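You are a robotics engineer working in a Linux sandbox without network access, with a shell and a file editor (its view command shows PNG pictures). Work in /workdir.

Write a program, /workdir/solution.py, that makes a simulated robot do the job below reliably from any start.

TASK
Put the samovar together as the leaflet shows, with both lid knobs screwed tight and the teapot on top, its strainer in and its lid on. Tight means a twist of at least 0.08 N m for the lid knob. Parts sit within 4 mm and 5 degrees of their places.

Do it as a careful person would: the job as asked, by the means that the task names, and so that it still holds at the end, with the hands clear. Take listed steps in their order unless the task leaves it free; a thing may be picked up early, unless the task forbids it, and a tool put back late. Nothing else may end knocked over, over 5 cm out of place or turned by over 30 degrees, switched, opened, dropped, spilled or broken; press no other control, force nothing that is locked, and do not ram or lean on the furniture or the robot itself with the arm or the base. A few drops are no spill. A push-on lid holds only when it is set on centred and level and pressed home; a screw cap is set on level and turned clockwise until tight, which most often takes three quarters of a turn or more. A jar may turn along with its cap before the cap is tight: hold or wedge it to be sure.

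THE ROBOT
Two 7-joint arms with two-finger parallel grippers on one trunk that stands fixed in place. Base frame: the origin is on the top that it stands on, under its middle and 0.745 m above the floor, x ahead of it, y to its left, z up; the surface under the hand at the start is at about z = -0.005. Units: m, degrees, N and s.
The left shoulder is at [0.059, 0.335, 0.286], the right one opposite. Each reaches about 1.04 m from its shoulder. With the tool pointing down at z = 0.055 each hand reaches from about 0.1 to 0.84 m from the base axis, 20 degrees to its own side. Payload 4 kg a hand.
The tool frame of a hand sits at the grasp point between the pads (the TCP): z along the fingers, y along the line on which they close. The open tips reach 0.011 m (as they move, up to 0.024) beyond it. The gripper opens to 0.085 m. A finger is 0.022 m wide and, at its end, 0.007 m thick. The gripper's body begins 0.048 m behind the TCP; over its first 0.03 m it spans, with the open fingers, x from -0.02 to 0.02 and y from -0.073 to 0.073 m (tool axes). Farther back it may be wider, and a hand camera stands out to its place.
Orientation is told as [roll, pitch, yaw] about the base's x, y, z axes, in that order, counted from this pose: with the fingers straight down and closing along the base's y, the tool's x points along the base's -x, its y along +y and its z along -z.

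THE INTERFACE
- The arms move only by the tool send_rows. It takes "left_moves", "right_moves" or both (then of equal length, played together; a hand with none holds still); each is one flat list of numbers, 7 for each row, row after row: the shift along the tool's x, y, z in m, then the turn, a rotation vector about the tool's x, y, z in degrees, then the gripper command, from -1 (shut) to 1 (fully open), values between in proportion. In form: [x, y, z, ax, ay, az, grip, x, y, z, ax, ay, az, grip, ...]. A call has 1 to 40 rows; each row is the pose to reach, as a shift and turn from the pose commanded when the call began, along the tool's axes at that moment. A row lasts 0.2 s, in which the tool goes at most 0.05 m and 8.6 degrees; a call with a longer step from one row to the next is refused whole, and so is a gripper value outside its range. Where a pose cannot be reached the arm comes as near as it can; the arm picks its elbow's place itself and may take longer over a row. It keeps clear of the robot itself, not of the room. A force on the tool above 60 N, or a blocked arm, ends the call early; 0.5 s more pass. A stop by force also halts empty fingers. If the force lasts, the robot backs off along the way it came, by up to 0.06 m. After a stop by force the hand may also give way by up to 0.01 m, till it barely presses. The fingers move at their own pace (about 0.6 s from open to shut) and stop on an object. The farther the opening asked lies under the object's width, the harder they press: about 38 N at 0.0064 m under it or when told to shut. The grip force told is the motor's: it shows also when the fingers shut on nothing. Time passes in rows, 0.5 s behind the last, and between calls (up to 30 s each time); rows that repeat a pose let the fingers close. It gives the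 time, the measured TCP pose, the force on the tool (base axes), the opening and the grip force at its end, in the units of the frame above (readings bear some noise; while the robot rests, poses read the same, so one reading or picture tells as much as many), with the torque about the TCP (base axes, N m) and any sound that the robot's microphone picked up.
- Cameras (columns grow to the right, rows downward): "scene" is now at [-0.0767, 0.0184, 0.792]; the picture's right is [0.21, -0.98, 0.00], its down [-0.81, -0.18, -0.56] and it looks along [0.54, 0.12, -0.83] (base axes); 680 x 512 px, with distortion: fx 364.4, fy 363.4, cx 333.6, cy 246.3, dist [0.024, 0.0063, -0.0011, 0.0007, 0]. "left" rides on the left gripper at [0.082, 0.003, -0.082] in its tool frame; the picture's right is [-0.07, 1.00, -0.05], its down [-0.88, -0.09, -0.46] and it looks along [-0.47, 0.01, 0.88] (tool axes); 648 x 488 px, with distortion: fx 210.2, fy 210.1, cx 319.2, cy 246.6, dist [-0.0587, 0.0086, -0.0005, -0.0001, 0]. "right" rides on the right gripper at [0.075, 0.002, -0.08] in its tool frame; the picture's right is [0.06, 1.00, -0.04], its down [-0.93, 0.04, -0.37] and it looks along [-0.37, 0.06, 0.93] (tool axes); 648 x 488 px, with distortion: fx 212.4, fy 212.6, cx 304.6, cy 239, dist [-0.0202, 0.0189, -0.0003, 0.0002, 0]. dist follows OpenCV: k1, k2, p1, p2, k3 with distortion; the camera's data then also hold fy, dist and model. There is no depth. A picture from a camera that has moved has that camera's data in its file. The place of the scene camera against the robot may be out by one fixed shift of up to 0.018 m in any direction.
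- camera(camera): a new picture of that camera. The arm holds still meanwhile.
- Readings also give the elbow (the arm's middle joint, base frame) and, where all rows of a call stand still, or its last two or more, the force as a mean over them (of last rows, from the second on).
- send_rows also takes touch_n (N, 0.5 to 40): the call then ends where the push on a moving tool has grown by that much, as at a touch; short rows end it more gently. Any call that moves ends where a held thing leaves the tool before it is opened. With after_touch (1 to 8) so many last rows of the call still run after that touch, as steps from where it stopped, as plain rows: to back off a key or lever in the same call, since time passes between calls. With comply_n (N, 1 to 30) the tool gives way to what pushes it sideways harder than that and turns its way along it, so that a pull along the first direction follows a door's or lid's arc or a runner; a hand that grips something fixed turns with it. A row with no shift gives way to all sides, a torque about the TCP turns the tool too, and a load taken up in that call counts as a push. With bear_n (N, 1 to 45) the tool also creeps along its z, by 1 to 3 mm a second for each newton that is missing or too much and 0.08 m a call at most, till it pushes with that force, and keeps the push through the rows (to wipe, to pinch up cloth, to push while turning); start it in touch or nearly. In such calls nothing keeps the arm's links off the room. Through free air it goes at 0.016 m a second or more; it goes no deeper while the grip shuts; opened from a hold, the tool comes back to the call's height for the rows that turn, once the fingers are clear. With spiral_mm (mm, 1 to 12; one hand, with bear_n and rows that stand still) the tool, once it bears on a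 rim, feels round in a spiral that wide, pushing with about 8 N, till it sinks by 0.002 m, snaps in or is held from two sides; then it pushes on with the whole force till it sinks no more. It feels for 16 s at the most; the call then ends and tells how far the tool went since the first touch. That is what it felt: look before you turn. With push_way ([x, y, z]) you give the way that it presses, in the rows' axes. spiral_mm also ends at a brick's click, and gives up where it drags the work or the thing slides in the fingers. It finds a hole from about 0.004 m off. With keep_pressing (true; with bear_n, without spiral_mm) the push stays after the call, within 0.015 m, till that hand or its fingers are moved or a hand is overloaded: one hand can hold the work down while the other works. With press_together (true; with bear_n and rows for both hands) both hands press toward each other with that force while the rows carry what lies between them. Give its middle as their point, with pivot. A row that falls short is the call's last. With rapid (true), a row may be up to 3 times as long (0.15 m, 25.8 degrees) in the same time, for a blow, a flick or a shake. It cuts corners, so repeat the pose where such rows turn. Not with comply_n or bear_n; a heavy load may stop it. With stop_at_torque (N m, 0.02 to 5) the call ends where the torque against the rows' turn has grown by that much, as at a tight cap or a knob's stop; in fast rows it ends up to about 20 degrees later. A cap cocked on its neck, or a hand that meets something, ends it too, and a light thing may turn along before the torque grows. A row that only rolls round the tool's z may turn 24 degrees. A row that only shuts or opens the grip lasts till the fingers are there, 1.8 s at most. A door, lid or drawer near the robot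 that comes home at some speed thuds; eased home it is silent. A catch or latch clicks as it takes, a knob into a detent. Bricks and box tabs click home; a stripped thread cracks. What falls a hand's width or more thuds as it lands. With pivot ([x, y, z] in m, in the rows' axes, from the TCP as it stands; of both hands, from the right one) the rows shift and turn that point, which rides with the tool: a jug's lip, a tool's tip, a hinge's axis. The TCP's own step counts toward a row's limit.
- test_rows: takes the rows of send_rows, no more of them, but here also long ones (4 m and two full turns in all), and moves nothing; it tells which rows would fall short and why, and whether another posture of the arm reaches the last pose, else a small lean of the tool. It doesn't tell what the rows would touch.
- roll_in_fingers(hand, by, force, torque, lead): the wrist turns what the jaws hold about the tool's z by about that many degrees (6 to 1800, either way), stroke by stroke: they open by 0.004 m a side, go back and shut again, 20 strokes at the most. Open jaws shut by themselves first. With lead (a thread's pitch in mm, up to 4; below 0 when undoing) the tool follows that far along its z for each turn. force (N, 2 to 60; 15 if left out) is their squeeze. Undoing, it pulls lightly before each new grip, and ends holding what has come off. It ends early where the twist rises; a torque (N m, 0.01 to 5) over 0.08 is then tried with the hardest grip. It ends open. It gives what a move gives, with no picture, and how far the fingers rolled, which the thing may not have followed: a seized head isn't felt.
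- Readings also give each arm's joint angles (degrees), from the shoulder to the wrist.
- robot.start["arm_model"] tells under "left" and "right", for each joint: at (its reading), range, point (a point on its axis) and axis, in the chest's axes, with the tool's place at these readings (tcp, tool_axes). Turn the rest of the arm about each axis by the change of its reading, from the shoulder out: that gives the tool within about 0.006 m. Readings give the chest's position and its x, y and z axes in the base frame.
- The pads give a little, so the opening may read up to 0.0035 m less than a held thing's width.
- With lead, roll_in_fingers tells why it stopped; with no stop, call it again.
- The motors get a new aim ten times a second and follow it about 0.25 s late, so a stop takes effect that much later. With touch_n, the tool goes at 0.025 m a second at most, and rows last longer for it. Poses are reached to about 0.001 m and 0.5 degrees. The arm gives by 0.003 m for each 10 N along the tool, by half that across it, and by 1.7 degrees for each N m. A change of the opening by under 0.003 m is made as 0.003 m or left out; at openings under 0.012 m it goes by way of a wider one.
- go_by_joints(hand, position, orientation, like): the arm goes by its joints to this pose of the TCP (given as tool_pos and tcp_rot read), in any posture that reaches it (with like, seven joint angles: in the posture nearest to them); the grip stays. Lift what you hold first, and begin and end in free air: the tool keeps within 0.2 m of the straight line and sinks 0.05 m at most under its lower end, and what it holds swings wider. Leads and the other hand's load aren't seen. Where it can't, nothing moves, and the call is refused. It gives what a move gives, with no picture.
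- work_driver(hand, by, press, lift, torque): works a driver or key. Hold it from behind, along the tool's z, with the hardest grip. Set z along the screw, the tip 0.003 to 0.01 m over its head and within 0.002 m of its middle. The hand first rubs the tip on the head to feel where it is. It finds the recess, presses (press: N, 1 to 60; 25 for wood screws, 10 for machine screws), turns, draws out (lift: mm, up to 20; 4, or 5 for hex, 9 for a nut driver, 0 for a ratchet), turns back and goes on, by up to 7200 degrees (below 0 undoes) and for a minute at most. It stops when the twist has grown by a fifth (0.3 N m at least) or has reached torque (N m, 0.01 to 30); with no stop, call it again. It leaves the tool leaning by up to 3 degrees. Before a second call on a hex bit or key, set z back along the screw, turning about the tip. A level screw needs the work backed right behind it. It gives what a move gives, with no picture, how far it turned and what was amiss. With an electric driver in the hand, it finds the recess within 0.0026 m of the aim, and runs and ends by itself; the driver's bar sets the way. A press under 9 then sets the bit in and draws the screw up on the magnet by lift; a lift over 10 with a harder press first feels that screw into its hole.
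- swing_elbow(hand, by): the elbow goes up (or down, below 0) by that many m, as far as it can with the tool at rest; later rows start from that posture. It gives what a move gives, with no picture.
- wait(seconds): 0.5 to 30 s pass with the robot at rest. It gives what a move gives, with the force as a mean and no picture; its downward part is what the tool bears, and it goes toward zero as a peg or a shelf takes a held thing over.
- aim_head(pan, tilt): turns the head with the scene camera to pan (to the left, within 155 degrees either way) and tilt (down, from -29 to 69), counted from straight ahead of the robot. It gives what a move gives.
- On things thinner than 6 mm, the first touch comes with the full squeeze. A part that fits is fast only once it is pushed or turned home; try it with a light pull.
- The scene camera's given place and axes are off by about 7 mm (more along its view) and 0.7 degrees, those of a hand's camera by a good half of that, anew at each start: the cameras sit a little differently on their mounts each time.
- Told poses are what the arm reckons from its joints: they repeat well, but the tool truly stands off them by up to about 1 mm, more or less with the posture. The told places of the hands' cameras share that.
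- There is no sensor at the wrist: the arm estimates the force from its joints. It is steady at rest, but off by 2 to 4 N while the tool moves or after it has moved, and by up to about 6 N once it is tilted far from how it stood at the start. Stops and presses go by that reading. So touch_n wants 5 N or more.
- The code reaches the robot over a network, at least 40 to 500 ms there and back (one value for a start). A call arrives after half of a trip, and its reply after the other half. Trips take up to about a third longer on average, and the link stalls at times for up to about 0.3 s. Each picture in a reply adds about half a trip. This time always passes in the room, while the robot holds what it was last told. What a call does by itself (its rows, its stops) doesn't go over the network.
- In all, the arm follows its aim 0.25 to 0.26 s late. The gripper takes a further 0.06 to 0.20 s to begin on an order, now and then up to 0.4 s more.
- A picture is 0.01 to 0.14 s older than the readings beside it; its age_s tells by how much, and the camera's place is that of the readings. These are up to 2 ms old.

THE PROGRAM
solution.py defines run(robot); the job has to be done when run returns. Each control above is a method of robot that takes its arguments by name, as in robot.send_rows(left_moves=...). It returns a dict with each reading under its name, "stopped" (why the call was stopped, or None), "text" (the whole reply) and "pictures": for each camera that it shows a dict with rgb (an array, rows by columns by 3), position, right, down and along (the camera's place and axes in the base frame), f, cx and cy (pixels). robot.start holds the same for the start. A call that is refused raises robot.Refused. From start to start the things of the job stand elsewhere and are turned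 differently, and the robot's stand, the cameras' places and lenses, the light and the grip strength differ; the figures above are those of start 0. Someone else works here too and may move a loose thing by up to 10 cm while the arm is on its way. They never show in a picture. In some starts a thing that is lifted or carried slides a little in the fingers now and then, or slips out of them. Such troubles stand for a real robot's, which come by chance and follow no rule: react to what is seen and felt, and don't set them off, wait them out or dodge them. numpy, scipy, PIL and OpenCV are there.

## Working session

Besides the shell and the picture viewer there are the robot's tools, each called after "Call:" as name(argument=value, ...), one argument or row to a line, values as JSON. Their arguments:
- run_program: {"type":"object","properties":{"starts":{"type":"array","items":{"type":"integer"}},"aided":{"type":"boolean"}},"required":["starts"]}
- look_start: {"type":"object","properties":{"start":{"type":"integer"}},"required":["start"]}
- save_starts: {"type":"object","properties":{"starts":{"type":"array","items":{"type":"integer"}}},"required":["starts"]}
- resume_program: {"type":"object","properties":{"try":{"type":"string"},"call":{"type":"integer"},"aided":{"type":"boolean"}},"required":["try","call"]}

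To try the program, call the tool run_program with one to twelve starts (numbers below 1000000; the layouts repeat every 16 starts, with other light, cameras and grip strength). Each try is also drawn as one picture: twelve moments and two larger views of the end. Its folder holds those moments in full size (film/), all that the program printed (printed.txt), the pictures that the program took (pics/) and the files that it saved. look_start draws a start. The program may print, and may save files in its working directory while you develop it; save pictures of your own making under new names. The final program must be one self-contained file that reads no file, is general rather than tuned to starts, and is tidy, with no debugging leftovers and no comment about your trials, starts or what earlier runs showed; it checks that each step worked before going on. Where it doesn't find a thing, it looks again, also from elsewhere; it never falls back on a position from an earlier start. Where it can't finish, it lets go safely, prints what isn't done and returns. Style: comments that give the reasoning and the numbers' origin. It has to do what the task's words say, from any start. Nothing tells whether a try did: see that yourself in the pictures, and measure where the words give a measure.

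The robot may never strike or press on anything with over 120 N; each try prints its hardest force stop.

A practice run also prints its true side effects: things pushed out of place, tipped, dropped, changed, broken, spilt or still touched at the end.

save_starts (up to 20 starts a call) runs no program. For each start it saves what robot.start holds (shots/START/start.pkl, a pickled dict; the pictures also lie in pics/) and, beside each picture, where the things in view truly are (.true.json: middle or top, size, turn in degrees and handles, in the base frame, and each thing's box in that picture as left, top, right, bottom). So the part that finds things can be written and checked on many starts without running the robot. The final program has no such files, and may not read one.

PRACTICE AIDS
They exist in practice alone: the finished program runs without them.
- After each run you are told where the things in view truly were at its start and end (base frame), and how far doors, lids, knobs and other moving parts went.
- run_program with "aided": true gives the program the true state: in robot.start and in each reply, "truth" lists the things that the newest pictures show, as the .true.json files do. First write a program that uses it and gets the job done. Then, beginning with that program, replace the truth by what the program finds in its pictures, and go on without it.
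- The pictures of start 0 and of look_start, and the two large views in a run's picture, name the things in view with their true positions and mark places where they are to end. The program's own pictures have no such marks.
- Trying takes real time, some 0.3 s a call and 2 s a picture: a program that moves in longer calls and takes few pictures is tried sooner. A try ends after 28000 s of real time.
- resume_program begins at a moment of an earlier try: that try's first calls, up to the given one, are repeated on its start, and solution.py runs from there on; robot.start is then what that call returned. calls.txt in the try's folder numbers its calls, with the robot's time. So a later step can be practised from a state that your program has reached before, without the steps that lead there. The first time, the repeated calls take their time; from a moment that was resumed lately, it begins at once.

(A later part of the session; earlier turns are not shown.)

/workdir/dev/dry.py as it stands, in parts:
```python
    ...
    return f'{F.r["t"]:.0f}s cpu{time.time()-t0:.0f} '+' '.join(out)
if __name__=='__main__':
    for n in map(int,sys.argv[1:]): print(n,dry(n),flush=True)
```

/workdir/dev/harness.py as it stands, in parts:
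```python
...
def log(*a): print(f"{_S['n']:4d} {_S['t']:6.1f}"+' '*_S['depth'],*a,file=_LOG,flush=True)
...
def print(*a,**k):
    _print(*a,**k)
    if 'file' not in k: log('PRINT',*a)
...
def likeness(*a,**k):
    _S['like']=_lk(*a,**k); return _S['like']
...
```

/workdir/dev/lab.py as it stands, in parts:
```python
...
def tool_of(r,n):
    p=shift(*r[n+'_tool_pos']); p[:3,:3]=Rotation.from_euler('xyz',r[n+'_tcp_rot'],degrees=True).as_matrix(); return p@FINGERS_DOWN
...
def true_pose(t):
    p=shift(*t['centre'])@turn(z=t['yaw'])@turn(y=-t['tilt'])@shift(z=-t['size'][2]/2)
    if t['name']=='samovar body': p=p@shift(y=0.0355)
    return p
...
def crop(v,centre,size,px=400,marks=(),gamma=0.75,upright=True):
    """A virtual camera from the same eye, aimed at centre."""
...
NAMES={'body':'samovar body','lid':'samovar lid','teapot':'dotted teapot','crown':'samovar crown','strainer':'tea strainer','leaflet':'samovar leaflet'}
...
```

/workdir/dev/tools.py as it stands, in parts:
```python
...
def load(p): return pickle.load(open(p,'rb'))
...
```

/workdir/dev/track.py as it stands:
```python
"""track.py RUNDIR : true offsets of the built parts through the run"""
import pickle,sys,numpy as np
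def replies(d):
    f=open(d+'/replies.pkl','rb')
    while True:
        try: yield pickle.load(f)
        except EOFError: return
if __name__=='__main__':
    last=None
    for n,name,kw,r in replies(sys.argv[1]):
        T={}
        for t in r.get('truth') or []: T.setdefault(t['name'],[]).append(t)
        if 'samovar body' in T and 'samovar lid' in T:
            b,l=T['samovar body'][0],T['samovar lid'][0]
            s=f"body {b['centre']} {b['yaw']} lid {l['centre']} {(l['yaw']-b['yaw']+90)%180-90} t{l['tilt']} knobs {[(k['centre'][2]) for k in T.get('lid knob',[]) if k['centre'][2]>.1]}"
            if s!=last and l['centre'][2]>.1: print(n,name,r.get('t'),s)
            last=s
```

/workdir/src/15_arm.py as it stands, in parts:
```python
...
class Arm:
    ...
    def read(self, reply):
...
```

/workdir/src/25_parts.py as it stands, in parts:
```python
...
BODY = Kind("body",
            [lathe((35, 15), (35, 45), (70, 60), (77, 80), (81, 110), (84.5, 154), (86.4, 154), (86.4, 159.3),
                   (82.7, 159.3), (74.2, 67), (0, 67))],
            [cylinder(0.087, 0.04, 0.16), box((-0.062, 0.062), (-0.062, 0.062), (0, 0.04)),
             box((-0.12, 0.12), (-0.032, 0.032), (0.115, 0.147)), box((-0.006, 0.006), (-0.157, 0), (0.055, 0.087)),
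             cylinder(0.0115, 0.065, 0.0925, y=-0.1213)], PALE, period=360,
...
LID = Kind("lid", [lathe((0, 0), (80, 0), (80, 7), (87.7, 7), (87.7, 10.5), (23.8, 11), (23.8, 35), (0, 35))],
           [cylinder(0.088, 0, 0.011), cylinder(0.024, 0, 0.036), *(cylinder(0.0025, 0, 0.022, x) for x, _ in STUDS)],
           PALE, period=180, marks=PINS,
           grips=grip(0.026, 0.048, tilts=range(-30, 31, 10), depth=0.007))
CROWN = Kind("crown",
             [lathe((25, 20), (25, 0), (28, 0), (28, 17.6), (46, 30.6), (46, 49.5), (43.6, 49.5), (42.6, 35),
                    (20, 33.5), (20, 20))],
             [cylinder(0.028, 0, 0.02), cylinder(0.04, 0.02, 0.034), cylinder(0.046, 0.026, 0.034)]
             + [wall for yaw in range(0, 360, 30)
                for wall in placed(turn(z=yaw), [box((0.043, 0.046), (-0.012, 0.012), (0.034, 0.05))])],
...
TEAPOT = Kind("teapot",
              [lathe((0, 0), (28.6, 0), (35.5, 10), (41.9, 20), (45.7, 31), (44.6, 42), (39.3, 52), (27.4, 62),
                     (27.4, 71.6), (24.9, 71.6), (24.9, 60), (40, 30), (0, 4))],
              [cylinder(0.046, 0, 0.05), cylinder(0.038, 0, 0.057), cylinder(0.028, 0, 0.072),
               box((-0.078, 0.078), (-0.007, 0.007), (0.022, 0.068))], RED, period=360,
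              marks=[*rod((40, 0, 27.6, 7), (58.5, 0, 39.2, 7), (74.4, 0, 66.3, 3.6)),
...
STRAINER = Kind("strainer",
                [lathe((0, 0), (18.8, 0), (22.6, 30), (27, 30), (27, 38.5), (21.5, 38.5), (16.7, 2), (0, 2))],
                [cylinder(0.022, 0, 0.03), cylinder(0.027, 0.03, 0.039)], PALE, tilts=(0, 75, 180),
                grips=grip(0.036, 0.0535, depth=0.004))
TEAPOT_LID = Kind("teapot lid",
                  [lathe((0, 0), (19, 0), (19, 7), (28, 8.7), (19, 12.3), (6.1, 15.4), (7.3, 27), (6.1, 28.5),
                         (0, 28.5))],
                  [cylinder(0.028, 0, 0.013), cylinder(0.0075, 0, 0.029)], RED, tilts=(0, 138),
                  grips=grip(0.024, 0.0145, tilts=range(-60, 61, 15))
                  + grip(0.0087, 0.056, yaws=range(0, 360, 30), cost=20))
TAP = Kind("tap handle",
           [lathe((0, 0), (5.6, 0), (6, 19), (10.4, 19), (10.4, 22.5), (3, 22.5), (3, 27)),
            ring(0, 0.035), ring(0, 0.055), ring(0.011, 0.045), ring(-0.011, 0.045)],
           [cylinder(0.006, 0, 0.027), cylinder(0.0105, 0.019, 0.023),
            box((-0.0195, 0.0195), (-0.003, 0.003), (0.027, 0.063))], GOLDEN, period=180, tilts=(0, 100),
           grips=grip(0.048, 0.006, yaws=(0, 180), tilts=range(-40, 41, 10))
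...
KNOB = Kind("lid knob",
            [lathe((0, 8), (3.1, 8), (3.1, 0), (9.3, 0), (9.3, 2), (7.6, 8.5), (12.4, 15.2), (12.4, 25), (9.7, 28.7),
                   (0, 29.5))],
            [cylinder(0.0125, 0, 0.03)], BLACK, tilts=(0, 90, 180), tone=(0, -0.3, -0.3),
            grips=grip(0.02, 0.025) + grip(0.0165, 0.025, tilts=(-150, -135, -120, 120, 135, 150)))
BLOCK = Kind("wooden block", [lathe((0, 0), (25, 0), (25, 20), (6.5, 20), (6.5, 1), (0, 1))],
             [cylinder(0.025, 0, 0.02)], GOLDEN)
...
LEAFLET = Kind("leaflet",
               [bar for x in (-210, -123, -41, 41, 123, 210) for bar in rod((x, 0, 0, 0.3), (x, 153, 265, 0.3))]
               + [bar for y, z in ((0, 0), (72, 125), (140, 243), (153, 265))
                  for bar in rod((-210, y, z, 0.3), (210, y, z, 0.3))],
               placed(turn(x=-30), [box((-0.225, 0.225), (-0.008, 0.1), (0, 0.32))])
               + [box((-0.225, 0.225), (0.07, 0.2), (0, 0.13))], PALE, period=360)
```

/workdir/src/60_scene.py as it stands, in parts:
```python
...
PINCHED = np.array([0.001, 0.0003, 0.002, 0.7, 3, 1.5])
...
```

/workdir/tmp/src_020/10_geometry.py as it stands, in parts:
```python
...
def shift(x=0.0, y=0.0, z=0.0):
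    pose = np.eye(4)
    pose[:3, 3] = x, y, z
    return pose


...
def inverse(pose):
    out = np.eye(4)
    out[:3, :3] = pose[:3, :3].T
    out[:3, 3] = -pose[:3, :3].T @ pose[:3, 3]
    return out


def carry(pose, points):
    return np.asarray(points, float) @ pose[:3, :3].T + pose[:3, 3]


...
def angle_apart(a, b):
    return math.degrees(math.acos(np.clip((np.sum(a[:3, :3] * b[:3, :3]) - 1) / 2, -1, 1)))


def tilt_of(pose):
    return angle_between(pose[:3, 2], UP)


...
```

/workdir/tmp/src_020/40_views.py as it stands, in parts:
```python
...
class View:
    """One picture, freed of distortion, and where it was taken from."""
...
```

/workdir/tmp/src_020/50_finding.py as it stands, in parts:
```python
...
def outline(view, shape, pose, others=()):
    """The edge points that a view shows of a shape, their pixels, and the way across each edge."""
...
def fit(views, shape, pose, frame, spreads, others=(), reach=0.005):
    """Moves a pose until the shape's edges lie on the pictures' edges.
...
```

```bash
cd /workdir; sed -n 40,66p tmp/top.txt; tail -n1 runs/021*/log.txt; grep -n "advance teapot$" runs/021_start98/log.txt | head -1;  tail -62 runs/021_start98/log.txt | grep -v " level " | cut -c1-200
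```

```text
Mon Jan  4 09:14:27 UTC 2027
  PID USER      PR  NI    VIRT    RES    SHR S  %CPU  %MEM     TIME+ COMMAND
    1 root      10 -10   69912  17040  10032 S   0.0   0.4   0:22.69 process_a+
    2 root      20   0       0      0      0 S   0.0   0.0   0:00.00 kthreadd
    3 root      20   0       0      0      0 S   0.0   0.0   0:00.00 pool_work+
    4 root       0 -20       0      0      0 I   0.0   0.0   0:00.00 kworker/R+
    5 root       0 -20       0      0      0 I   0.0   0.0   0:00.00 kworker/R+
    6 root       0 -20       0      0      0 I   0.0   0.0   0:00.00 kworker/R+
    7 root       0 -20       0      0      0 I   0.0   0.0   0:00.00 kworker/R+
021_start104
021_start107
021_start108
021_start98
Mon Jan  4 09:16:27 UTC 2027
  PID USER      PR  NI    VIRT    RES    SHR S  %CPU  %MEM     TIME+ COMMAND
    1 root      10 -10   70408  17536  10032 S   0.0   0.4   0:22.99 process_a+
    2 root      20   0       0      0      0 S   0.0   0.0   0:00.00 kthreadd
    3 root      20   0       0      0      0 S   0.0   0.0   0:00.00 pool_work+
    4 root       0 -20       0      0      0 I   0.0   0.0   0:00.00 kworker/R+
    5 root       0 -20       0      0      0 I   0.0   0.0   0:00.00 kworker/R+
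    6 root       0 -20       0      0      0 I   0.0   0.0   0:00.00 kworker/R+
    7 root       0 -20       0      0      0 I   0.0   0.0   0:00.00 kworker/R+
021_start104
021_start107
021_start108
021_start98
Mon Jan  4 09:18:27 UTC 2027
==> runs/021_start104/log.txt <==
 357  861.8 END real 1116 s, cpu 90 s

==> runs/021_start107/log.txt <==
 334  872.5 END real 1255 s, cpu 80 s

==> runs/021_start108/log.txt <==
 300  801.2 END real 1150 s, cpu 64 s

==> runs/021_start98/log.txt <==
 334  948.9 END real 1395 s, cpu 94 s
140: 247  769.8 == advance teapot
 268  821.7 lower right  0.0160 -> 0.0018 off [ 0.1 -0.3] q[32 24 16 83 -3 76 70] F[ 1.5  0.  -0.7] 
 270  825.4 == advance teapot
 274  831.9 pin_askew teapot True err[ 0.6 -0.6 -0.4] tilt 0.5/0 yaw -0.4 like 0.48
 274  831.9 inspect right teapot ->  tap:0.4/1.0 lid:1.2/-0.4 lid:1.1/-0.0 lid:1.1/0.0 cro:0.9/0.0 tea:1.3/-0.2 
 274  831.9 == advance strainer
 278  841.8 study right strainer ->  err[-0.3 -0.5 -0.4] tilt 0.2/0 like 0.80 
 278  841.8 prepare strainer -> plan(116 right grasp(w0.0535 tilt 0) to [ 0.377 -0.006  0.239] tilt 0) True  
 280  846.3 still_there strainer True 0.3 mm like 0.71
 282  850.3 still_there strainer True 0.4 mm like 0.69
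 283  853.3 close_on right strainer grasp(w0.0535 tilt 0) ->  0.0536 q[  9  66  17  43 -16  72   4] F[-0.4 -1.4  1.9] 
 286  859.1 check_hold right ->  err[-1.4 -1.3 -4.9] tilt 1.8/0 like 0.74 moved [-0.5  0.1  3.3] [-0.6  1.7  0.1] 
 289  866.7 lower right  0.0300 -> -0.0018 off [0.4 0.2] q[ 27  24  27  81 -10  78  16] F[-0.7 -1.   1.2] 
 291  870.2 == advance strainer
 295  876.4 pin_askew strainer True err[ 0.9 -1.5 -0.7] tilt 3.6/0 like 0.66
 295  876.4 inspect right strainer ->  tap:0.4/0.9 lid:1.4/-0.1 lid:0.4/0.0 lid:0.6/0.0 cro:0.3/-0.0 tea:0.3/-0.6 str:0.6/0.0 
 295  876.4 == advance teapot lid
 299  886.6 study right teapot lid ->  err[ 0.7 -0.  -0.4] tilt 24.5/26 like 0.81 
 299  886.6 prepare teapot lid -> plan(76 right grasp(w0.0145 tilt 30) to [ 0.378 -0.005  0.27 ] tilt 0) True  
 301  892.5 still_there teapot lid True 0.1 mm like 0.90
 303  896.5 still_there teapot lid True 0.2 mm like 0.77
 304  899.0 close_on right teapot lid grasp(w0.0145 tilt 30) ->  0.0144 q[ 69  73  22  32 -28  65 -22] F[-0.8 -0.6  2.3] 
 307  905.1 check_hold right ->  err[ 4.3  3.3 12.7] tilt 14.1/1 like 0.58 moved [10.3 -0.2 -7.2] [ 0.4 13.8  1.6] 
 310  910.9 ! send_rows stopped in row 4 (right hand): the force on the tool changed by as much as was asked; the commanded pose now lies on the row's line, as far along as t  
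 310  910.9 lower right  0.0070 -> 0.0167 off [1.5 1.6] q[32  8 19 99 -8 57 12] F[ 0.5 -0.6  2.5] 
 313  915.1 ! send_rows stopped in row 3 (right hand): the force on the tool changed by as much as was asked; the commanded pose now lies on the row's line, as far along as t  
 313  915.1 lower right  0.0070 -> 0.0168 off [-0.3  0.7] q[31  8 19 98 -7 58 12] F[-1.6  0.1  3.2] 
 316  919.4 ! send_rows stopped in row 4 (right hand): the force on the tool changed by as much as was asked; the commanded pose now lies on the row's line, as far along as t  
 316  919.4 lower right  0.0070 -> 0.0167 off [ 0.5 -0.8] q[32  9 19 97 -8 59 13] F[-0.2 -0.9  1.8] 
 319  923.7 ! send_rows stopped in row 4 (right hand): the force on the tool changed by as much as was asked; the commanded pose now lies on the row's line, as far along as t  
 319  923.7 lower right  0.0070 -> 0.0167 off [0.9 0.3] q[32  8 19 98 -8 58 13] F[ 1.6 -0.9  2.2] 
 322  928.0 ! send_rows stopped in row 4 (right hand): the force on the tool changed by as much as was asked; the commanded pose now lies on the row's line, as far along as t  
 322  928.0 lower right  0.0070 -> 0.0168 off [1.1 2.2] q[32  8 19 99 -8 57 12] F[ 0.2 -1.9  1.4] 
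 325  932.4 ! send_rows stopped in row 4 (right hand): the force on the tool changed by as much as was asked; the commanded pose now lies on the row's line, as far along as t  
 325  932.4 lower right  0.0070 -> 0.0168 off [0.1 1.7] q[31  8 19 99 -7 57 12] F[ 0.1 -0.9  0.5] 
 325  932.4 advance teapot lid TROUBLE the teapot lid does not go down to its seat like -1.00
 325  932.4 PRINT Trouble: the teapot lid does not go down to its seat.
 328  940.0 recover  TROUBLE the right arm stopped: the arm fell short like -1.00
 328  940.0 PRINT Trouble: the right arm stopped: the arm fell short.
 330  942.9 recover  TROUBLE the right arm stopped: the arm fell short like -1.00
 330  942.9 PRINT Trouble: the right arm stopped: the arm fell short.
 332  945.8 recover  TROUBLE the right arm stopped: the arm fell short like -1.00
 332  945.8 PRINT Trouble: the right arm stopped: the arm fell short.
 332  945.8 PRINT Trouble: the hand could not be got free.
 334  948.9 recover  TROUBLE the right arm stopped: the arm fell short like -1.00
 334  948.9 PRINT Trouble: the right arm stopped: the arm fell short.
 334  948.9 PRINT Not done: teapot lid.
 334  948.9 END real 1395 s, cpu 94 s
```

View /workdir/runs/021_start98/film.png

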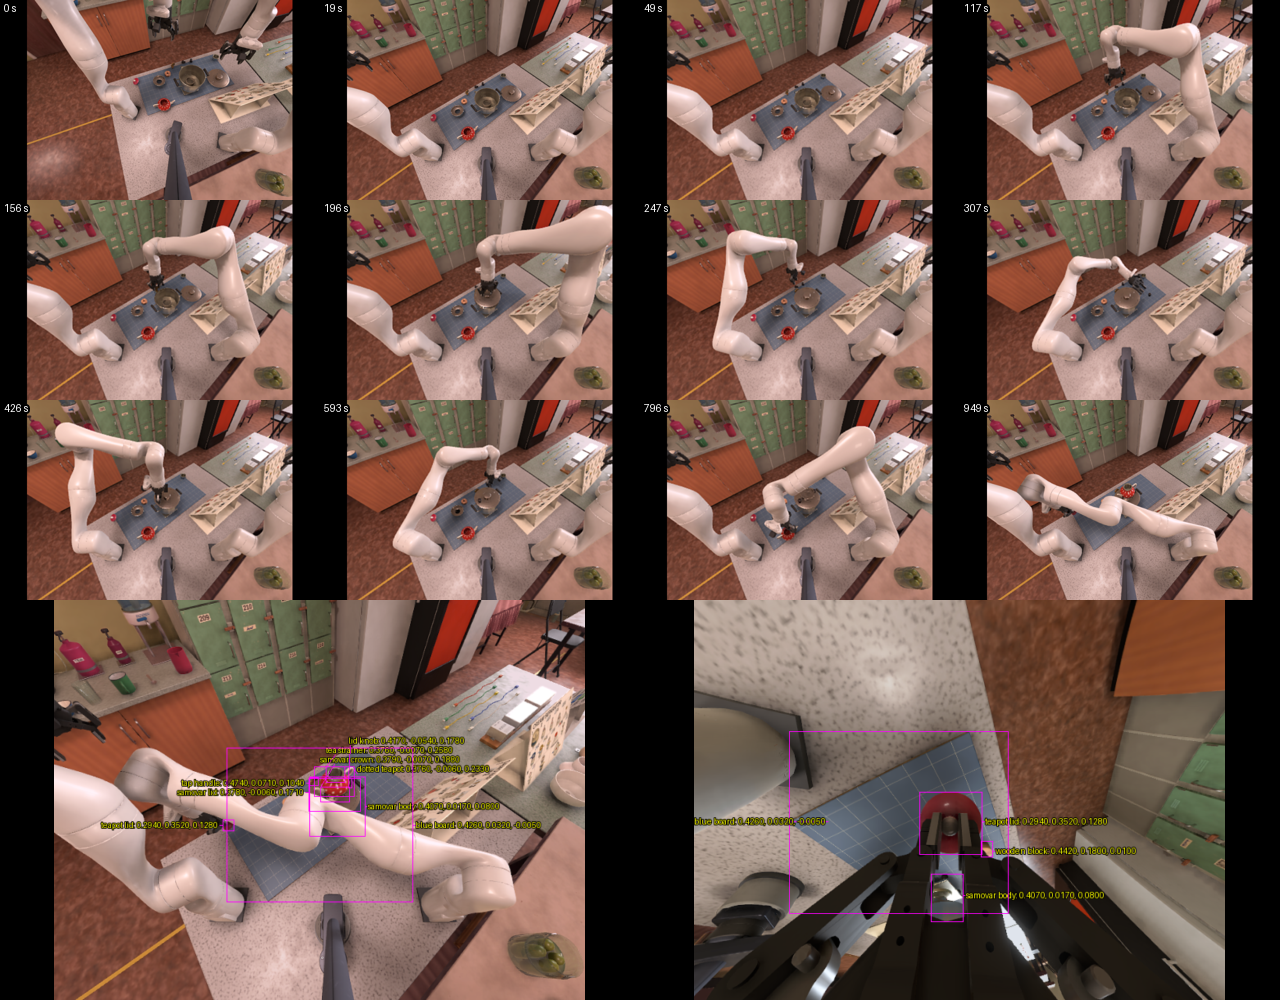

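```bash
cd /workdir; cat >> dev/lab.py <<'EOF'
from track import replies
def run_views(d,want=None):
    """call number -> View, for a try's folder"""
    st=load(sorted(glob.glob(d+'/state*.pkl'))[0]); out={}; last=None
    for n,name,kw,r in replies(d):
        if 'left_tool_pos' in r: last=r
        if name=='camera' and (want is None or n in want):
            c=kw['camera']; p=dict(r['pictures'][c]); p['rgb']=cv2.imdecode(p['rgb'],1)
            v=View(c,p,st['mounts'][c]) if c=='scene' else View(c,p,st['mounts'][c],tool_of(last,c),last[c+'_gripper_width'])
            v.truth=r.get('truth'); out[n]=v
    return out
KINDS={k.name:k for k in (BODY,LID,CROWN,TEAPOT,STRAINER,TEAPOT_LID,TAP,KNOB,BLOCK,LEAFLET)}
EOF
cat > tmp/h1.py <<'EOF'
exec(open('/workdir/dev/lab.py').read())
V=run_views('runs/021_start98',{303,307,286}); v=V[307]
t=[t for t in v.truth if t['name']=='teapot lid'][0]; P=true_pose(t); k=TEAPOT_LID
print(t,inverse(v.tool)@P)
ims=[crop(v,carry(P,k.middle),0.09),crop(v,carry(P,k.middle),0.09,marks=[(outline(v,k.shape,P)[0],(0,255,0))])]
for rs in ((0.008,0.003),(0.006,0.003),(0.003,)):
    Q=P
    for r in rs: Q=fit([v],k.shape,Q,v.tool@shift(z=0.015),PINCHED,(),r)
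    print(rs,(carry(Q,k.middle)-carry(P,k.middle))*1000,tilt_of(Q),likeness([v],k.shape,Q),likeness([v],k.shape,P))
    ims.append(crop(v,carry(P,k.middle),0.09,marks=[(outline(v,k.shape,Q)[0],(0,255,255))]))
cv2.imwrite('tmp/a.png',np.hstack(ims[:4]))
EOF
export OMP_NUM_THREADS=1 OPENBLAS_NUM_THREADS=1; python3 tmp/h1.py; grep -h check_hold runs/021*/log.txt | cut -c12-150
```

```text
{'name': 'teapot lid', 'centre': [0.378, -0.006, 0.305], 'size': [0.056, 0.056, 0.029], 'yaw': 108.0, 'tilt': 1, 'foot_top_z': [0.29, 0.32]} [[ 0.3125 -0.8082  0.4991 -0.0128]
 [-0.9353 -0.3535  0.0133 -0.0005]
 [ 0.1657 -0.471  -0.8664  0.0407]
 [ 0.      0.      0.      1.    ]]
(0.008, 0.003) [4.1575 3.7175 9.6093] 19.440616669593 0.5906419905405196 0.554574372338467
(0.006, 0.003) [0.711  1.3548 4.6645] 3.332952295072595 0.4666374832836549 0.554574372338467
(0.003,) [0.4098 0.1572 0.5742] 1.236379184106748 0.5358456470927254 0.554574372338467
 check_hold left ->  err[ 0.2 -2.3 -0.9] tilt 0.3/0 yaw -0.3 like 0.61 moved [-1.7  0.5  3.3] [-0.3  0.5 -0.1] 
 check_hold left ->  err[ 0.5 -0.  -0.1] tilt 0.7/0 yaw -0.1 like 0.67 moved [ 2.2  0.5 -1.8] [0.2 0.2 0.8] 
 check_hold left ->  err[-0.2  0.4  0.9] tilt 0.7/0 like 0.91 moved [ 1.3  0.5 -0.6] [-0.2  0.7 -0.3] 
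 check_hold left ->  err[ 0.8 -0.4  1.6] tilt 1.1/0 like 0.59 moved [ 1.1  0.  -1.9] [-0.  -0.7  0. ] 
 check_hold left ->  err[ 2.  -0.9  1.3] tilt 92.1/90 like 0.92 moved [ 1.5  0.1 -1.4] [-0.   2.1  0. ] 
 check_hold left ->  err[-0.3  0.3  1. ] tilt 0.6/0 like 0.94 moved [ 0.7  0.  -0.8] [-0.   0.5  0. ] 
 check_hold left ->  err[ 0.6 -0.5  1.5] tilt 0.8/0 like 0.86 moved [ 1.1 -0.1 -0.2] [ 0.4 -0.5  0. ] 
 check_hold right ->  err[-1.1  0.8 -0.5] tilt 0.1/0 like 0.73 moved [-0.5 -0.1  2. ] [ 0.   0.1 -0.4] 
 check_hold right ->  err[ 0.6  1.5 -0. ] tilt 0.9/0 yaw 0.4 like 0.56 moved [-0.6 -0.1  1.5] [ 0.3  0.6 -0.5] 
 check_hold left ->  err[-0.2  0.1 -3.4] tilt 1.6/0 like 0.68 moved [-2.  -0.2  4. ] [-0.   1.7 -0.1] 
 check_hold right ->  err[ 0.1  0.  -0.4] tilt 4.5/1 like 0.62 moved [1.7 0.  1.4] [-0.2 -4.4  0.2] 
 check_hold right ->  err[-0.1 -0.1  1. ] tilt 0.3/0 yaw 0.5 like 0.57 moved [ 0.2 -0.8  0.5] [ 0.2  0.1 -0. ] 
 check_hold right ->  err[-0.2  0.1 -0.1] tilt 0.1/0 yaw -0.3 like 0.69 moved [ 0.8 -0.4 -0.2] [0.2 0.2 0.1] 
 check_hold left ->  err[1.1 1.6 0.5] tilt 88.6/89 like 0.94 moved [-0.5  0.5 -1.6] [ 0.1 -1.2  1.3] 
 check_hold right ->  err[-0.3  0.   0.3] tilt 2.2/1 like 0.90 moved [ 2.  -0.1  0. ] [-0.1  2.  -0.6] 
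 check_hold right ->  err[-0.7 -0.6 -0.3] tilt 1.3/0 like 0.74 moved [-0.8 -0.7  0.3] [-0.3 -1.1  0. ] 
 check_hold right ->  err[-0.2  0.   0.1] tilt 0.7/1 like 0.87 moved [ 0.  -0.5  0.3] [ 0.2 -0.8  0.1] 
 check_hold right ->  err[0.7 0.7 0.2] tilt 0.7/0 like 0.87 moved [ 0.  -0.7 -0.5] [ 0.4 -0.5  0. ] 
 check_hold right ->  err[-0.5  1.1 -0.5] tilt 0.4/0 like 0.71 moved [-0.7 -0.5  0.8] [ 0.3  0.1 -0.5] 
 check_hold right ->  err[-0.   0.9  0.7] tilt 4.2/0 yaw -1.4 like 0.51 moved [ 0.4 -0.7 -0.9] [0.6 3.8 1.2] 
 check_hold right ->  err[-0.4  0.5  0.1] tilt 0.5/0 like 0.79 moved [-1.7 -0.4  0.9] [-0.2 -0.2 -0.2] 
 check_hold right ->  err[ 0.4  0.5 -0.1] tilt 1.4/0 like 0.62 moved [ 0.2 -0.2  0.6] [ 0.5 -1.2  0. ] 
 check_hold left ->  err[0.2 0.3 0.5] tilt 0.4/0 yaw 0.4 like 0.58 moved [-0.7  0.   0.2] [-0.   0.3  0. ] 
 check_hold right ->  err[-1.1 -0.4 -1.6] tilt 4.2/0 yaw -0.4 like 0.64 moved [-0.2 -0.1  1.1] [0.1 4.4 0.4] 
 check_hold left ->  err[-0.8 -0.8 -1.3] tilt 1.5/1 like 0.83 moved [-4.4  0.1  1.5] [-0.2  1.6  0.3] 
 check_hold left ->  err[ 0.7 -0.2  0.3] tilt 0.6/0 like 0.84 moved [-0.4 -0.2  1.1] [ 0.3 -0.7  0. ] 
 check_hold right ->  err[-0.5 -0.5  0.2] tilt 0.5/1 like 0.95 moved [ 4.7 -0.3  0.5] [ 0.1 -0.2 -0.3] 
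 check_hold right ->  err[0.2 0.7 0.4] tilt 1.1/1 like 0.91 moved [ 0.7 -0.8  2.8] [ 0.1 -1.  -0.1] 
 check_hold right ->  err[-0.5  0.2 -0.7] tilt 0.5/0 like 0.77 moved [-0.7 -0.1  0.4] [-0.5 -0.2 -0.4] 
 check_hold right ->  err[-0.3 -0.2  2.2] tilt 2.3/0 yaw -1.9 like 0.51 moved [-0.1 -0.1 -1.7] [-0.2  2.1  1.8] 
 check_hold right ->  err[-0.4  0.3 -0.3] tilt 0.2/0 like 0.76 moved [ 1.4 -0.7 -0.7] [-0.   0.5 -0.2] 
 check_hold right ->  err[-0.1 -0.4 -0.6] tilt 1.4/0 like 0.60 moved [ 1.9 -0.6  0.2] [ 1.  -0.3  1.1] 
 check_hold right ->  err[-0.3 -0.5  0.9] tilt 0.3/0 yaw -0.2 like 0.59 moved [-0.6 -0.3 -0.2] [ 0.1 -0.4 -0.3] 
 check_hold right ->  err[-0.6 -0.4 -1.2] tilt 3.7/0 yaw 0.9 like 0.63 moved [-1.3  0.3  0.2] [-0.7  3.6 -0.2] 
 check_hold left ->  err[-0.2  0.7 -0. ] tilt 90.8/91 like 0.94 moved [ 0.9  0.8 -0.8] [-0.2  0.7  0.7] 
 check_hold left ->  err[-0.5  0.   1.1] tilt 0.8/0 like 0.88 moved [-0.2  0.6  0.3] [-0.2 -0.4 -0.4] 
 check_hold left ->  err[-0.5 -1.1  0.5] tilt 0.9/0 like 0.89 moved [ 0.1  0.1 -0.6] [-0.2 -0.6 -0. ] 
 check_hold left ->  err[-0.5 -1.7  0.6] tilt 91.3/90 like 0.87 moved [-0.   0.6 -0.7] [-0.2  1.3  0.5] 
 check_hold left ->  err[ 0.3 -3.3 -0.6] tilt 0.6/0 like 0.88 moved [-2.9 -0.1  2.6] [ 0.2  0.8 -0.3] 
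 check_hold left ->  err[-0.8 -0.6  0.2] tilt 0.7/0 like 0.86 moved [-0.   0.2 -0.2] [-0.  -0.7  0. ] 
 check_hold left ->  err[-1.6  1.5 -1.6] tilt 0.9/0 like 0.71 moved [-1.3  0.5  1.3] [-0.5 -0.8 -0.8] 
 check_hold right ->  err[ 0.8 -0.3 -0.2] tilt 4.0/1 yaw 0.2 like 0.49 moved [ 3.1 -0.3 -0.7] [ 0.3  3.8 -0.7] 
 check_hold right ->  err[-1.4 -1.3 -4.9] tilt 1.8/0 like 0.74 moved [-0.5  0.1  3.3] [-0.6  1.7  0.1] 
 check_hold right ->  err[ 4.3  3.3 12.7] tilt 14.1/1 like 0.58 moved [10.3 -0.2 -7.2] [ 0.4 13.8  1.6] 
```

View /workdir/tmp/a.png

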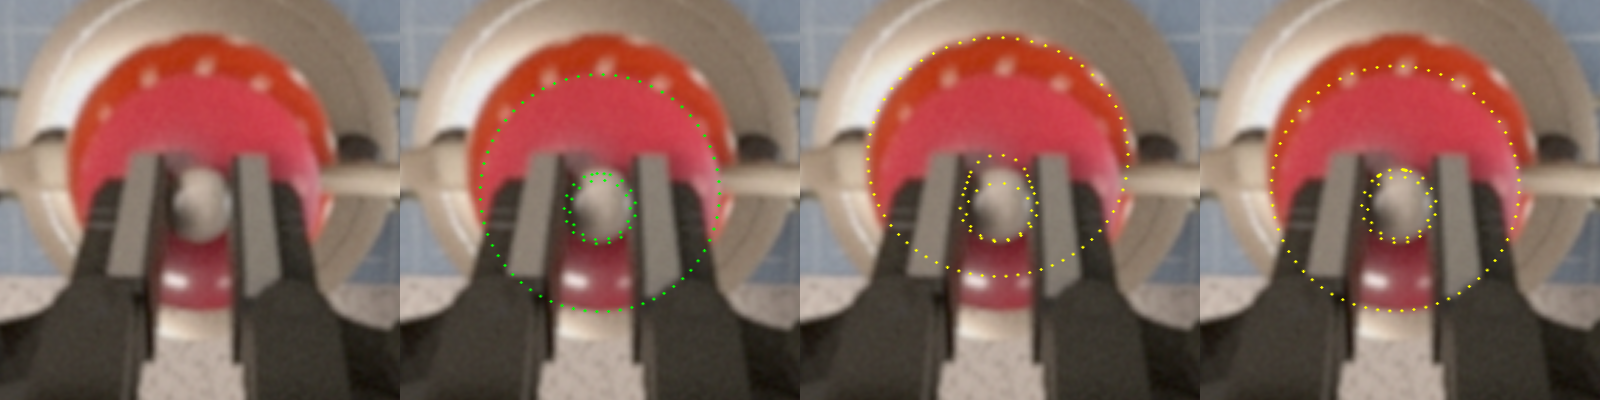

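```bash
cd /workdir; cat > dev/slides.py <<'EOF'
"""True movement of held things in the fingers."""
exec(open('/workdir/dev/lab.py').read())
import re
def carries(d):
    L=open(d+'/log.txt').read().splitlines(); out=[]; c=None
    for l in L:
        m=re.match(r'\s*(\d+)\s+[\d.]+ close_on (\w+) (.*) grasp\(w([\d.]+) tilt (\d+)',l)
        if m: c=(int(m[1]),m[2],m[3],int(m[5]))
        m=re.match(r'\s*(\d+)\s+[\d.]+ check_hold',l)
        if m and c: out.append((*c,int(m[1])))
    return out
if __name__=='__main__':
  for d in sys.argv[1:]:
    R={n:r for n,name,kw,r in replies(d) if 'left_tool_pos' in r}
    for n0,arm,name,tilt,n1 in carries(d):
        row=[];p0=None
        for n in range(n0,n1+3):
            if n not in R: continue
            T=tool_of(R[n],arm); ts=[t for t in R[n].get('truth') or [] if t['name']==NAMES.get(name,name)]
            if not ts: continue
            t=min(ts,key=lambda t:math.dist(t['centre'],T[:3,3])); p=carry(inverse(T),t['centre'])
            if p0 is None: p0=p
            else: row.append((n-n1,(p-p0)*1000,t['tilt']))
        if row and max(np.abs(r[1]).max() for r in row)>1.7: print(d[5:],name,tilt,' '.join(f'{k}:{p.round().astype(int)}t{t}' for k,p,t in row))
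EOF
export OMP_NUM_THREADS=1 OPENBLAS_NUM_THREADS=1; python3 dev/slides.py runs/02[01]*; grep -B6 -A8 "Trouble" runs/021_start104/log.txt | cut -c1-180; grep -h -e roll_in -e "inspect.*knob" runs/021*/log.txt | cut -c1-150
```

```text
 116  239.1 study_seat left lid knob ->  base err[ 0.6 -1.  -0.9] tilt 0.0/0 yaw -0.2 
 120  246.7 study left lid knob ->  err[0.8 0.2 0.4] tilt 0.0/0 like 0.89 
 120  246.7 prepare lid knob -> plan(124 left grasp(w0.025 tilt 0) to [0.456 0.113 0.162] tilt 0) True  
 123  253.7 still_there lid knob True 0.4 mm like 0.91
 125  256.9 still_there lid knob False 2.9 mm like 0.08
 125  256.9 advance lid knob TROUBLE the lid knob is not where it was like 0.08
 125  256.9 PRINT Trouble: the lid knob is not where it was.
 127  259.8 recover  ->   
 127  259.8 == advance lid knob
 136  272.8 seek lid knob ->  err[ 0.1 -0.9  3.1] tilt 179.7/0 like 0.14 
 140  285.7 study left lid knob ->  err[-0.  -0.6  0.2] tilt 0.1/0 like 0.93 
 146  295.8 level body    -> True err[ 0.5 -0.1 -0.6] tilt 0.0/0 yaw -0.3 like 0.68 
 146  295.8 level tap handle    -> True err[0.6 0.3 0.4] tilt 0.0/0 yaw 0.5 like 0.49 
 146  295.8 level lid    -> True err[ 0.7 -0.4 -0.5] tilt 0.0/0 yaw -0.1 like 0.69 
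 146  295.8 study_seat left lid knob ->  base err[ 0.4 -0.2 -1.4] tilt 0.0/0 yaw -0.1 
 162  409.5 ! roll_in_fingers the twist at the wrist rose to the torque asked for  143.0
 170  423.5 inspect left lid knob ->  tap:1.4/-0.1 lid:0.6/-7.2 lid:0.2/0.0 
 247  646.5 ! roll_in_fingers the twist at the wrist rose to the torque asked for  144.0
 255  661.0 inspect left lid knob ->  tap:1.3/0.6 lid:1.0/0.5 lid:0.4/0.0 lid:0.2/0.0 
 159  451.8 ! roll_in_fingers the twist at the wrist rose to the torque asked for  71.0
 167  464.6 inspect right lid knob ->  tap:1.2/-0.5 lid:0.7/0.2 lid:0.4/0.0 
 212  649.0 ! roll_in_fingers the twist at the wrist rose to the torque asked for  193.0
 220  662.2 inspect right lid knob ->  tap:0.1/-0.5 lid:0.3/-3.4 lid:0.6/0.0 lid:0.4/0.0 
 137  393.6 ! roll_in_fingers the twist at the wrist rose to the torque asked for  143.0
 145  408.8 inspect left lid knob ->  tap:2.7/0.3 lid:0.7/-0.6 lid:0.0/0.0 
 192  603.4 ! roll_in_fingers the twist at the wrist rose to the torque asked for  193.0
 200  616.7 inspect right lid knob ->  tap:0.6/-0.1 lid:0.1/-4.8 lid:0.2/0.0 lid:0.3/-0.0 
 146  452.3 ! roll_in_fingers the twist at the wrist rose to the torque asked for  143.0
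 154  468.9 inspect left lid knob ->  tap:0.3/0.1 lid:1.4/-1.1 lid:0.1/0.0 
 217  704.0 ! roll_in_fingers the twist at the wrist rose to the torque asked for  136.0
 225  720.3 inspect left lid knob ->  tap:1.0/0.4 lid:1.0/0.3 lid:0.9/0.0 lid:0.5/-0.0 
```

```bash
cd /workdir; python3 dev/track.py runs/021_start104 | cut -c1-20,50-200| sed -n 3,24p;  python3 dev/track.py runs/021_start108 | cut -c1-20,50-200| sed -n 8,24p; python3 - <<'EOF'
import sys; sys.path.insert(0,'dev')
from track import replies
for n,name,kw,r in replies('runs/021_start104'):
    if 160<=n<=165 and name!='camera': print(n,name,r['t'],r['left_tool_pos'],r['left_tcp_rot'],r['left_gripper_width'],r['left_joint angles'],r['left_force'],r.get('fingers rolled'),r.get('strokes'),r['stopped'], r['text'].splitlines()[-1][:100] if 'roll' in name else '')
    if n in (120,123,125,136): print(n,[t['centre'] for t in r['truth'] if t['name']=='lid knob'])
EOF
grep -m2 close_on runs/021_start104/log.txt
```

```text
86 send_rows 186.9 b0 lid [0.517, 0.109, 0.179] 0.0 t0 knobs []
87 send_rows 188.7 b0 lid [0.517, 0.11, 0.171] 1.0 t0 knobs []
88 send_rows 189.9 b0 lid [0.517, 0.11, 0.171] 0.0 t0 knobs []
156 send_rows 316.2 .0 lid [0.517, 0.11, 0.171] 0.0 t0 knobs [0.203]
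158 send_rows 318.0 .0 lid [0.517, 0.11, 0.171] 0.0 t0 knobs [0.189]
159 send_rows 318.8 .0 lid [0.517, 0.11, 0.171] 0.0 t0 knobs [0.188]
160 send_rows 321.0 .0 lid [0.516, 0.111, 0.171] 0.0 t0 knobs [0.181]
161 roll_in_fingers 8] 177.0 lid [0.515, 0.109, 0.171] -2.0 t0 knobs [0.178]
162 roll_in_fingers 8] 177.0 lid [0.517, 0.109, 0.171] -4.0 t0 knobs [0.178]
163 send_rows 410.9 7.0 lid [0.517, 0.107, 0.171] -8.0 t1 knobs [0.179]
164 send_rows 413.2 .0 lid [0.516, 0.109, 0.171] -8.0 t0 knobs [0.178]
176 send_rows 432.5 .0 lid [0.517, 0.11, 0.173] 0.0 t0 knobs [0.18]
177 send_rows 433.3 .0 lid [0.516, 0.11, 0.172] -1.0 t0 knobs [0.179]
178 send_rows 434.4 .0 lid [0.516, 0.109, 0.171] -1.0 t0 knobs [0.178]
195 send_rows 473.9 .0 lid [0.516, 0.109, 0.171] -1.0 t0 knobs [0.12, 0.178]
196 send_rows 475.8 .0 lid [0.516, 0.109, 0.171] -1.0 t0 knobs [0.178]
241 send_rows 553.1 .0 lid [0.516, 0.109, 0.171] -1.0 t0 knobs [0.205, 0.178]
242 camera None bodyid [0.516, 0.109, 0.171] -1.0 t0 knobs [0.204, 0.178]
243 send_rows 554.9 .0 lid [0.516, 0.109, 0.171] -1.0 t0 knobs [0.192, 0.178]
244 send_rows 555.7 .0 lid [0.516, 0.109, 0.171] -1.0 t0 knobs [0.19, 0.178]
245 send_rows 557.7 .0 lid [0.516, 0.11, 0.171] 0.0 t0 knobs [0.181, 0.178]
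246 roll_in_fingers 8] 177.0 lid [0.517, 0.11, 0.171] 0.0 t0 knobs [0.178, 0.178]
124 send_rows 287.4 .0 lid [0.396, -0.017, 0.18] 0.0 t0 knobs [0.202]
125 send_rows 288.4 .0 lid [0.396, -0.017, 0.18] 0.0 t0 knobs [0.201]
126 send_rows 290.2 .0 lid [0.396, -0.017, 0.18] 0.0 t0 knobs [0.196]
127 send_rows 291.6 .0 lid [0.396, -0.017, 0.18] 0.0 t0 knobs [0.202]
128 send_rows 292.5 .0 lid [0.396, -0.017, 0.18] 0.0 t0 knobs [0.201]
129 send_rows 294.4 .0 lid [0.396, -0.017, 0.18] 0.0 t0 knobs [0.197]
130 send_rows 295.6 .0 lid [0.396, -0.017, 0.18] 0.0 t0 knobs [0.202]
131 send_rows 296.5 .0 lid [0.396, -0.017, 0.18] 0.0 t0 knobs [0.201]
132 send_rows 298.5 .0 lid [0.396, -0.018, 0.18] 0.0 t0 knobs [0.196]
133 send_rows 299.8 .0 lid [0.396, -0.018, 0.18] 0.0 t0 knobs [0.202]
134 send_rows 300.8 .0 lid [0.396, -0.018, 0.18] 0.0 t0 knobs [0.201]
135 send_rows 302.9 .0 lid [0.396, -0.017, 0.18] -1.0 t0 knobs [0.19]
136 roll_in_fingers 9] 137.0 lid [0.395, -0.018, 0.18] -6.0 t0 knobs [0.187]
137 roll_in_fingers 9] 137.0 lid [0.396, -0.018, 0.18] -7.0 t0 knobs [0.187]
138 send_rows 397.9 .0 lid [0.395, -0.019, 0.18] -2.0 t0 knobs [0.188]
139 send_rows 399.6 .0 lid [0.395, -0.019, 0.18] -2.0 t0 knobs [0.187]
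186 send_rows 497.2 .0 lid [0.395, -0.019, 0.18] -2.0 t0 knobs [0.213, 0.187]
120 [[0.478, 0.298, 0.012], [0.728, 0.226, 0.015]]
123 [[0.478, 0.298, 0.012], [0.728, 0.226, 0.015]]
125 [[0.478, 0.298, 0.012], [0.743, 0.158, 0.015]]
136 [[0.478, 0.298, 0.012], [0.743, 0.158, 0.015]]
160 send_rows 321.0 [0.4539, 0.1142, 0.2041] [-0.3, 0.5, 146.8] 0.0248 [23.9, 24.6, -7.0, 95.2, 3.7, 59.9, 1.1] [1.1, -0.4, 2.0] None None stopped in row 7 (left hand): the force on the tool changed by as much as was asked; the commanded pose now lies on the row's line, as far along as the tool got 
161 roll_in_fingers 383.8 [0.4541, 0.115, 0.2035] [-0.4, -0.1, -63.8] 0.0376 [-12.3, 45.8, -73.7, 93.2, 44.7, 76.0, 175.3] [2.3, 1.0, 0.9] 930.0 6 None strokes: 6
162 roll_in_fingers 409.5 [0.4541, 0.1167, 0.2037] [0.4, 0.5, 19.6] 0.0372 [-3.5, 34.1, -50.4, 93.2, 27.7, 66.8, 107.0] [-0.6, 0.0, 0.9] 143.0 3 the twist at the wrist rose to the torque asked for stopped: the twist at the wrist rose to the torque asked for
163 send_rows 410.9 [0.4536, 0.1183, 0.2045] [0.6, 0.7, -2.4] 0.0248 [-6.1, 36.3, -56.0, 93.0, 31.7, 69.0, 125.4] [-4.0, 9.5, 4.9] None None None 
164 send_rows 413.2 [0.4533, 0.12, 0.2039] [0.0, 0.8, -2.0] 0.0248 [-6.9, 36.2, -56.2, 93.4, 31.3, 68.4, 125.6] [0.3, 1.1, 0.3] None None None 
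165 send_rows 414.6 [0.4534, 0.1199, 0.2046] [0.5, 1.0, -2.0] 0.0368 [-6.4, 36.3, -56.0, 92.9, 31.3, 69.1, 125.5] [0.8, -0.1, 0.5] None None None 
  45  126.0 close_on left tap handle grasp(w0.0385 tilt 30) ->  0.038 q[ 25  36   8 130 -24  45  -3] F[1.3 2.  1.5] 
  81  178.7 close_on left lid grasp(w0.048 tilt 10) ->  0.0476 q[-16  67  -5  43   2  60  17] F[-1.5  0.8  3.1] 
```

```bash
cd /workdir; export OMP_NUM_THREADS=1 OPENBLAS_NUM_THREADS=1; sed 's/>1.7:/>-1:/' dev/slides.py > tmp/s2.py; python3 tmp/s2.py runs/020_start14 2>&1 | tail -12; python3 - <<'EOF'
import sys,glob; sys.path.insert(0,'dev')
from track import replies
for d in sorted(glob.glob('runs/021*')):
  last=None
  for n,name,kw,r in replies(d):
    if 'roll' in name:
        h=kw['hand']; print(d[-3:],n,[round(1000*(a-b),1) for a,b in zip(r[h+'_tool_pos'],last[h+'_tool_pos'])],last[h+'_joint angles'][2::4],r[h+'_joint angles'][2::4],r['fingers rolled'],r['strokes'])
    if 'left_tool_pos' in r: last=r
EOF
```

```text
020_start14 tap handle 0 -2:[0 0 0]t0 -1:[-1 -1  0]t1 1:[0 0 0]t0 2:[0 0 0]t0
020_start14 lid 0 -2:[0 0 1]t0 -1:[1 0 0]t0 1:[0 0 0]t0 2:[ 0 -1  0]t0
020_start14 lid knob 90 -2:[0 0 0]t90 -1:[-1  0 -1]t90 1:[0 0 0]t88 2:[-1  0  0]t88
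020_start14 lid knob 45 -3:[0 0 0]t90 -2:[0 0 0]t26 -1:[ 0 -1  0]t0 1:[-1  0  0]t1 2:[0 0 0]t2
020_start14 lid knob 0 -2:[0 0 0]t0 -1:[0 0 1]t0 1:[0 0 0]t0 2:[-1 -1  0]t0
020_start14 lid knob 60 -2:[0 0 0]t90 -1:[-1 -1  0]t0 1:[-1 -1  0]t0 2:[0 0 0]t0
020_start14 lid knob 0 -2:[1 1 1]t0 -1:[0 0 0]t0 1:[0 1 0]t1 2:[1 0 0]t1
020_start14 crown 0 -2:[0 0 0]t0 -1:[0 1 0]t0 1:[0 0 0]t0 2:[0 0 0]t0
020_start14 teapot 0 -3:[0 0 1]t0 -2:[-1  1  0]t0 -1:[-1  1  0]t0 1:[0 1 1]t1 2:[0 1 0]t1
020_start14 strainer 15 -2:[0 1 0]t0 -1:[ 0  0 -1]t0 1:[ 0  1 -1]t0 2:[-1  0 -1]t0
020_start14 teapot lid 15 -2:[0 0 0]t0 -1:[1 0 0]t1 1:[1 0 0]t3 2:[0 0 0]t3
104 161 [0.2, 0.8, -0.6] [-7.0, 1.1] [-73.7, 175.3] 930.0 6
104 162 [0.0, 1.7, 0.2] [-73.7, 175.3] [-50.4, 107.0] 143.0 3
104 246 [0.7, 0.1, -0.2] [-7.6, -8.2] [-48.1, 163.4] 910.0 6
104 247 [0.7, -1.3, -0.1] [-48.1, 163.4] [-32.2, 104.2] 144.0 3
107 158 [1.7, -0.3, -2.6] [-25.8, 49.4] [82.8, -175.5] 1000.0 6
107 159 [0.6, 1.9, -0.2] [82.8, -175.5] [52.3, -100.5] 71.0 3
107 211 [-1.5, -0.5, -2.1] [29.8, -32.3] [77.0, -175.2] 890.0 6
107 212 [-0.8, -1.5, -0.6] [77.0, -175.2] [28.7, -38.7] 193.0 4
108 136 [2.3, 3.3, -3.0] [11.9, 2.1] [-78.9, 175.1] 940.0 6
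108 137 [2.0, 1.2, 0.2] [-78.9, 175.1] [-55.2, 105.3] 143.0 3
108 191 [-2.7, -1.4, -1.7] [21.4, -39.7] [67.7, -175.6] 880.0 6
108 192 [-0.7, -1.3, 0.4] [67.7, -175.6] [24.0, -47.9] 193.0 4
t98 145 [1.7, -0.1, -1.0] [-11.8, 1.5] [-88.0, 175.2] 940.0 6
t98 146 [2.8, 1.9, -0.6] [-88.0, 175.2] [-64.1, 106.1] 143.0 3
t98 216 [-0.5, 2.7, -0.6] [-37.7, -13.9] [-61.7, 173.6] 920.0 6
t98 217 [-1.1, -0.3, -0.8] [-61.7, 173.6] [-43.3, 108.4] 136.0 3
```

```bash
cd /workdir; export OMP_NUM_THREADS=1 OPENBLAS_NUM_THREADS=1; cat > tmp/aim.py <<'EOF'
exec(open('/workdir/dev/lab.py').read())
for d in sys.argv[1:]:
    R={}; last=None; ev=[]
    for n,name,kw,r in replies(d):
        if 'left_tool_pos' in r: last=r
        R[n]=last
        if name not in('camera','send_rows','start'): ev.append(f'{n}{name[:4]}{kw.get("hand","")[:1]}')
        elif r.get('stopped'): ev.append(f'{n}s')
    print(d,' '.join(ev))
    for i,h in enumerate(('left','right')):
        out=[]
        for f in sorted(glob.glob(d+'/state*.pkl')):
            st=load(f); A=st['arms'][i][0]; T=tool_of(R[st['n']],h)
            s=f'{((T-A)[:3,3]*1000).round().astype(int)}/{angle_apart(A,T):.1f}'
            if not out or out[-1][1]!=s: out.append((st['n'],s))
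        print('  ',h,' '.join(f'{n}:{s}' for n,s in out))
EOF
python3 tmp/aim.py runs/020_start14 runs/021_start108 runs/021_start104
```

```text
runs/020_start14 99s 155s 156rolll 215s 216rolll
   left 30:[ 0  0 -1]/0.2 101:[ 0 -1  0]/0.1 119:[0 0 1]/0.3 162:[0 0 0]/0.4 179:[0 1 1]/0.3 222:[0 0 0]/0.2 248:[1 0 0]/0.4
   right 30:[0 0 0]/0.3 58:[0 0 1]/0.1 79:[ 0 -1  0]/0.4 101:[-1 -1  0]/0.2 248:[-1  0  2]/0.3 270:[-1  0  3]/0.4 291:[-1  0  3]/0.2
runs/021_start108 51s 126s 129s 132s 136rolll 137rolll 191rollr 192rollr 250s
   left 29:[-1  0  0]/0.2 53:[0 0 0]/0.0 57:[1 0 0]/0.2 79:[-3  1 -3]/0.4 101:[1 1 1]/0.6 141:[0 0 0]/0.3 145:[ 0  0 -1]/0.4 166:[ 1  0 -2]/0.4 196:[ 1  0 -1]/0.4 200:[ 1  0 -2]/0.4 210:[ 1  0 -1]/0.4 214:[ 1  0 -2]/0.4 231:[ 1  0 -1]/0.4
   right 29:[0 1 0]/0.1 53:[0 1 0]/0.2 79:[-2  0  1]/0.3 83:[-2  1  0]/0.3 101:[0 1 0]/0.3 166:[-2  2  3]/0.2 196:[ 0 -1  0]/0.4 200:[0 0 0]/0.4 210:[0 0 1]/0.3 214:[0 0 0]/0.3 231:[0 0 1]/0.3 235:[0 0 0]/0.4 252:[-1  0  0]/0.1 256:[0 0 0]/0.2 277:[0 0 0]/0.5 294:[0 0 0]/0.2
runs/021_start104 51s 54s 57s 60s 63s 66s 108s 160s 161rolll 162rolll 246rolll 247rolll
   left 29:[0 0 0]/0.1 68:[0 1 0]/0.5 72:[1 0 0]/0.3 89:[1 0 0]/0.4 93:[1 0 0]/0.5 110:[ 0 -1  0]/0.4 127:[ 0 -1  0]/0.3 166:[-1  0  1]/0.3 170:[-1  1  0]/0.4 180:[-1  0  1]/0.4 184:[0 0 0]/0.3 202:[0 0 0]/0.2 220:[1 0 0]/0.2 251:[0 0 0]/0.3 255:[0 0 0]/0.4 278:[2 0 0]/0.2 325:[0 1 1]/0.2 329:[0 0 0]/0.3 352:[2 0 0]/0.3
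   right 29:[-1  0 -1]/0.3 68:[-1  0 -1]/0.2 278:[-2  0  2]/0.0 282:[-2  0  2]/0.3 303:[-3  0  2]/0.2 325:[ 0  0 -1]/0.3 352:[-2 -1  2]/0.3
```

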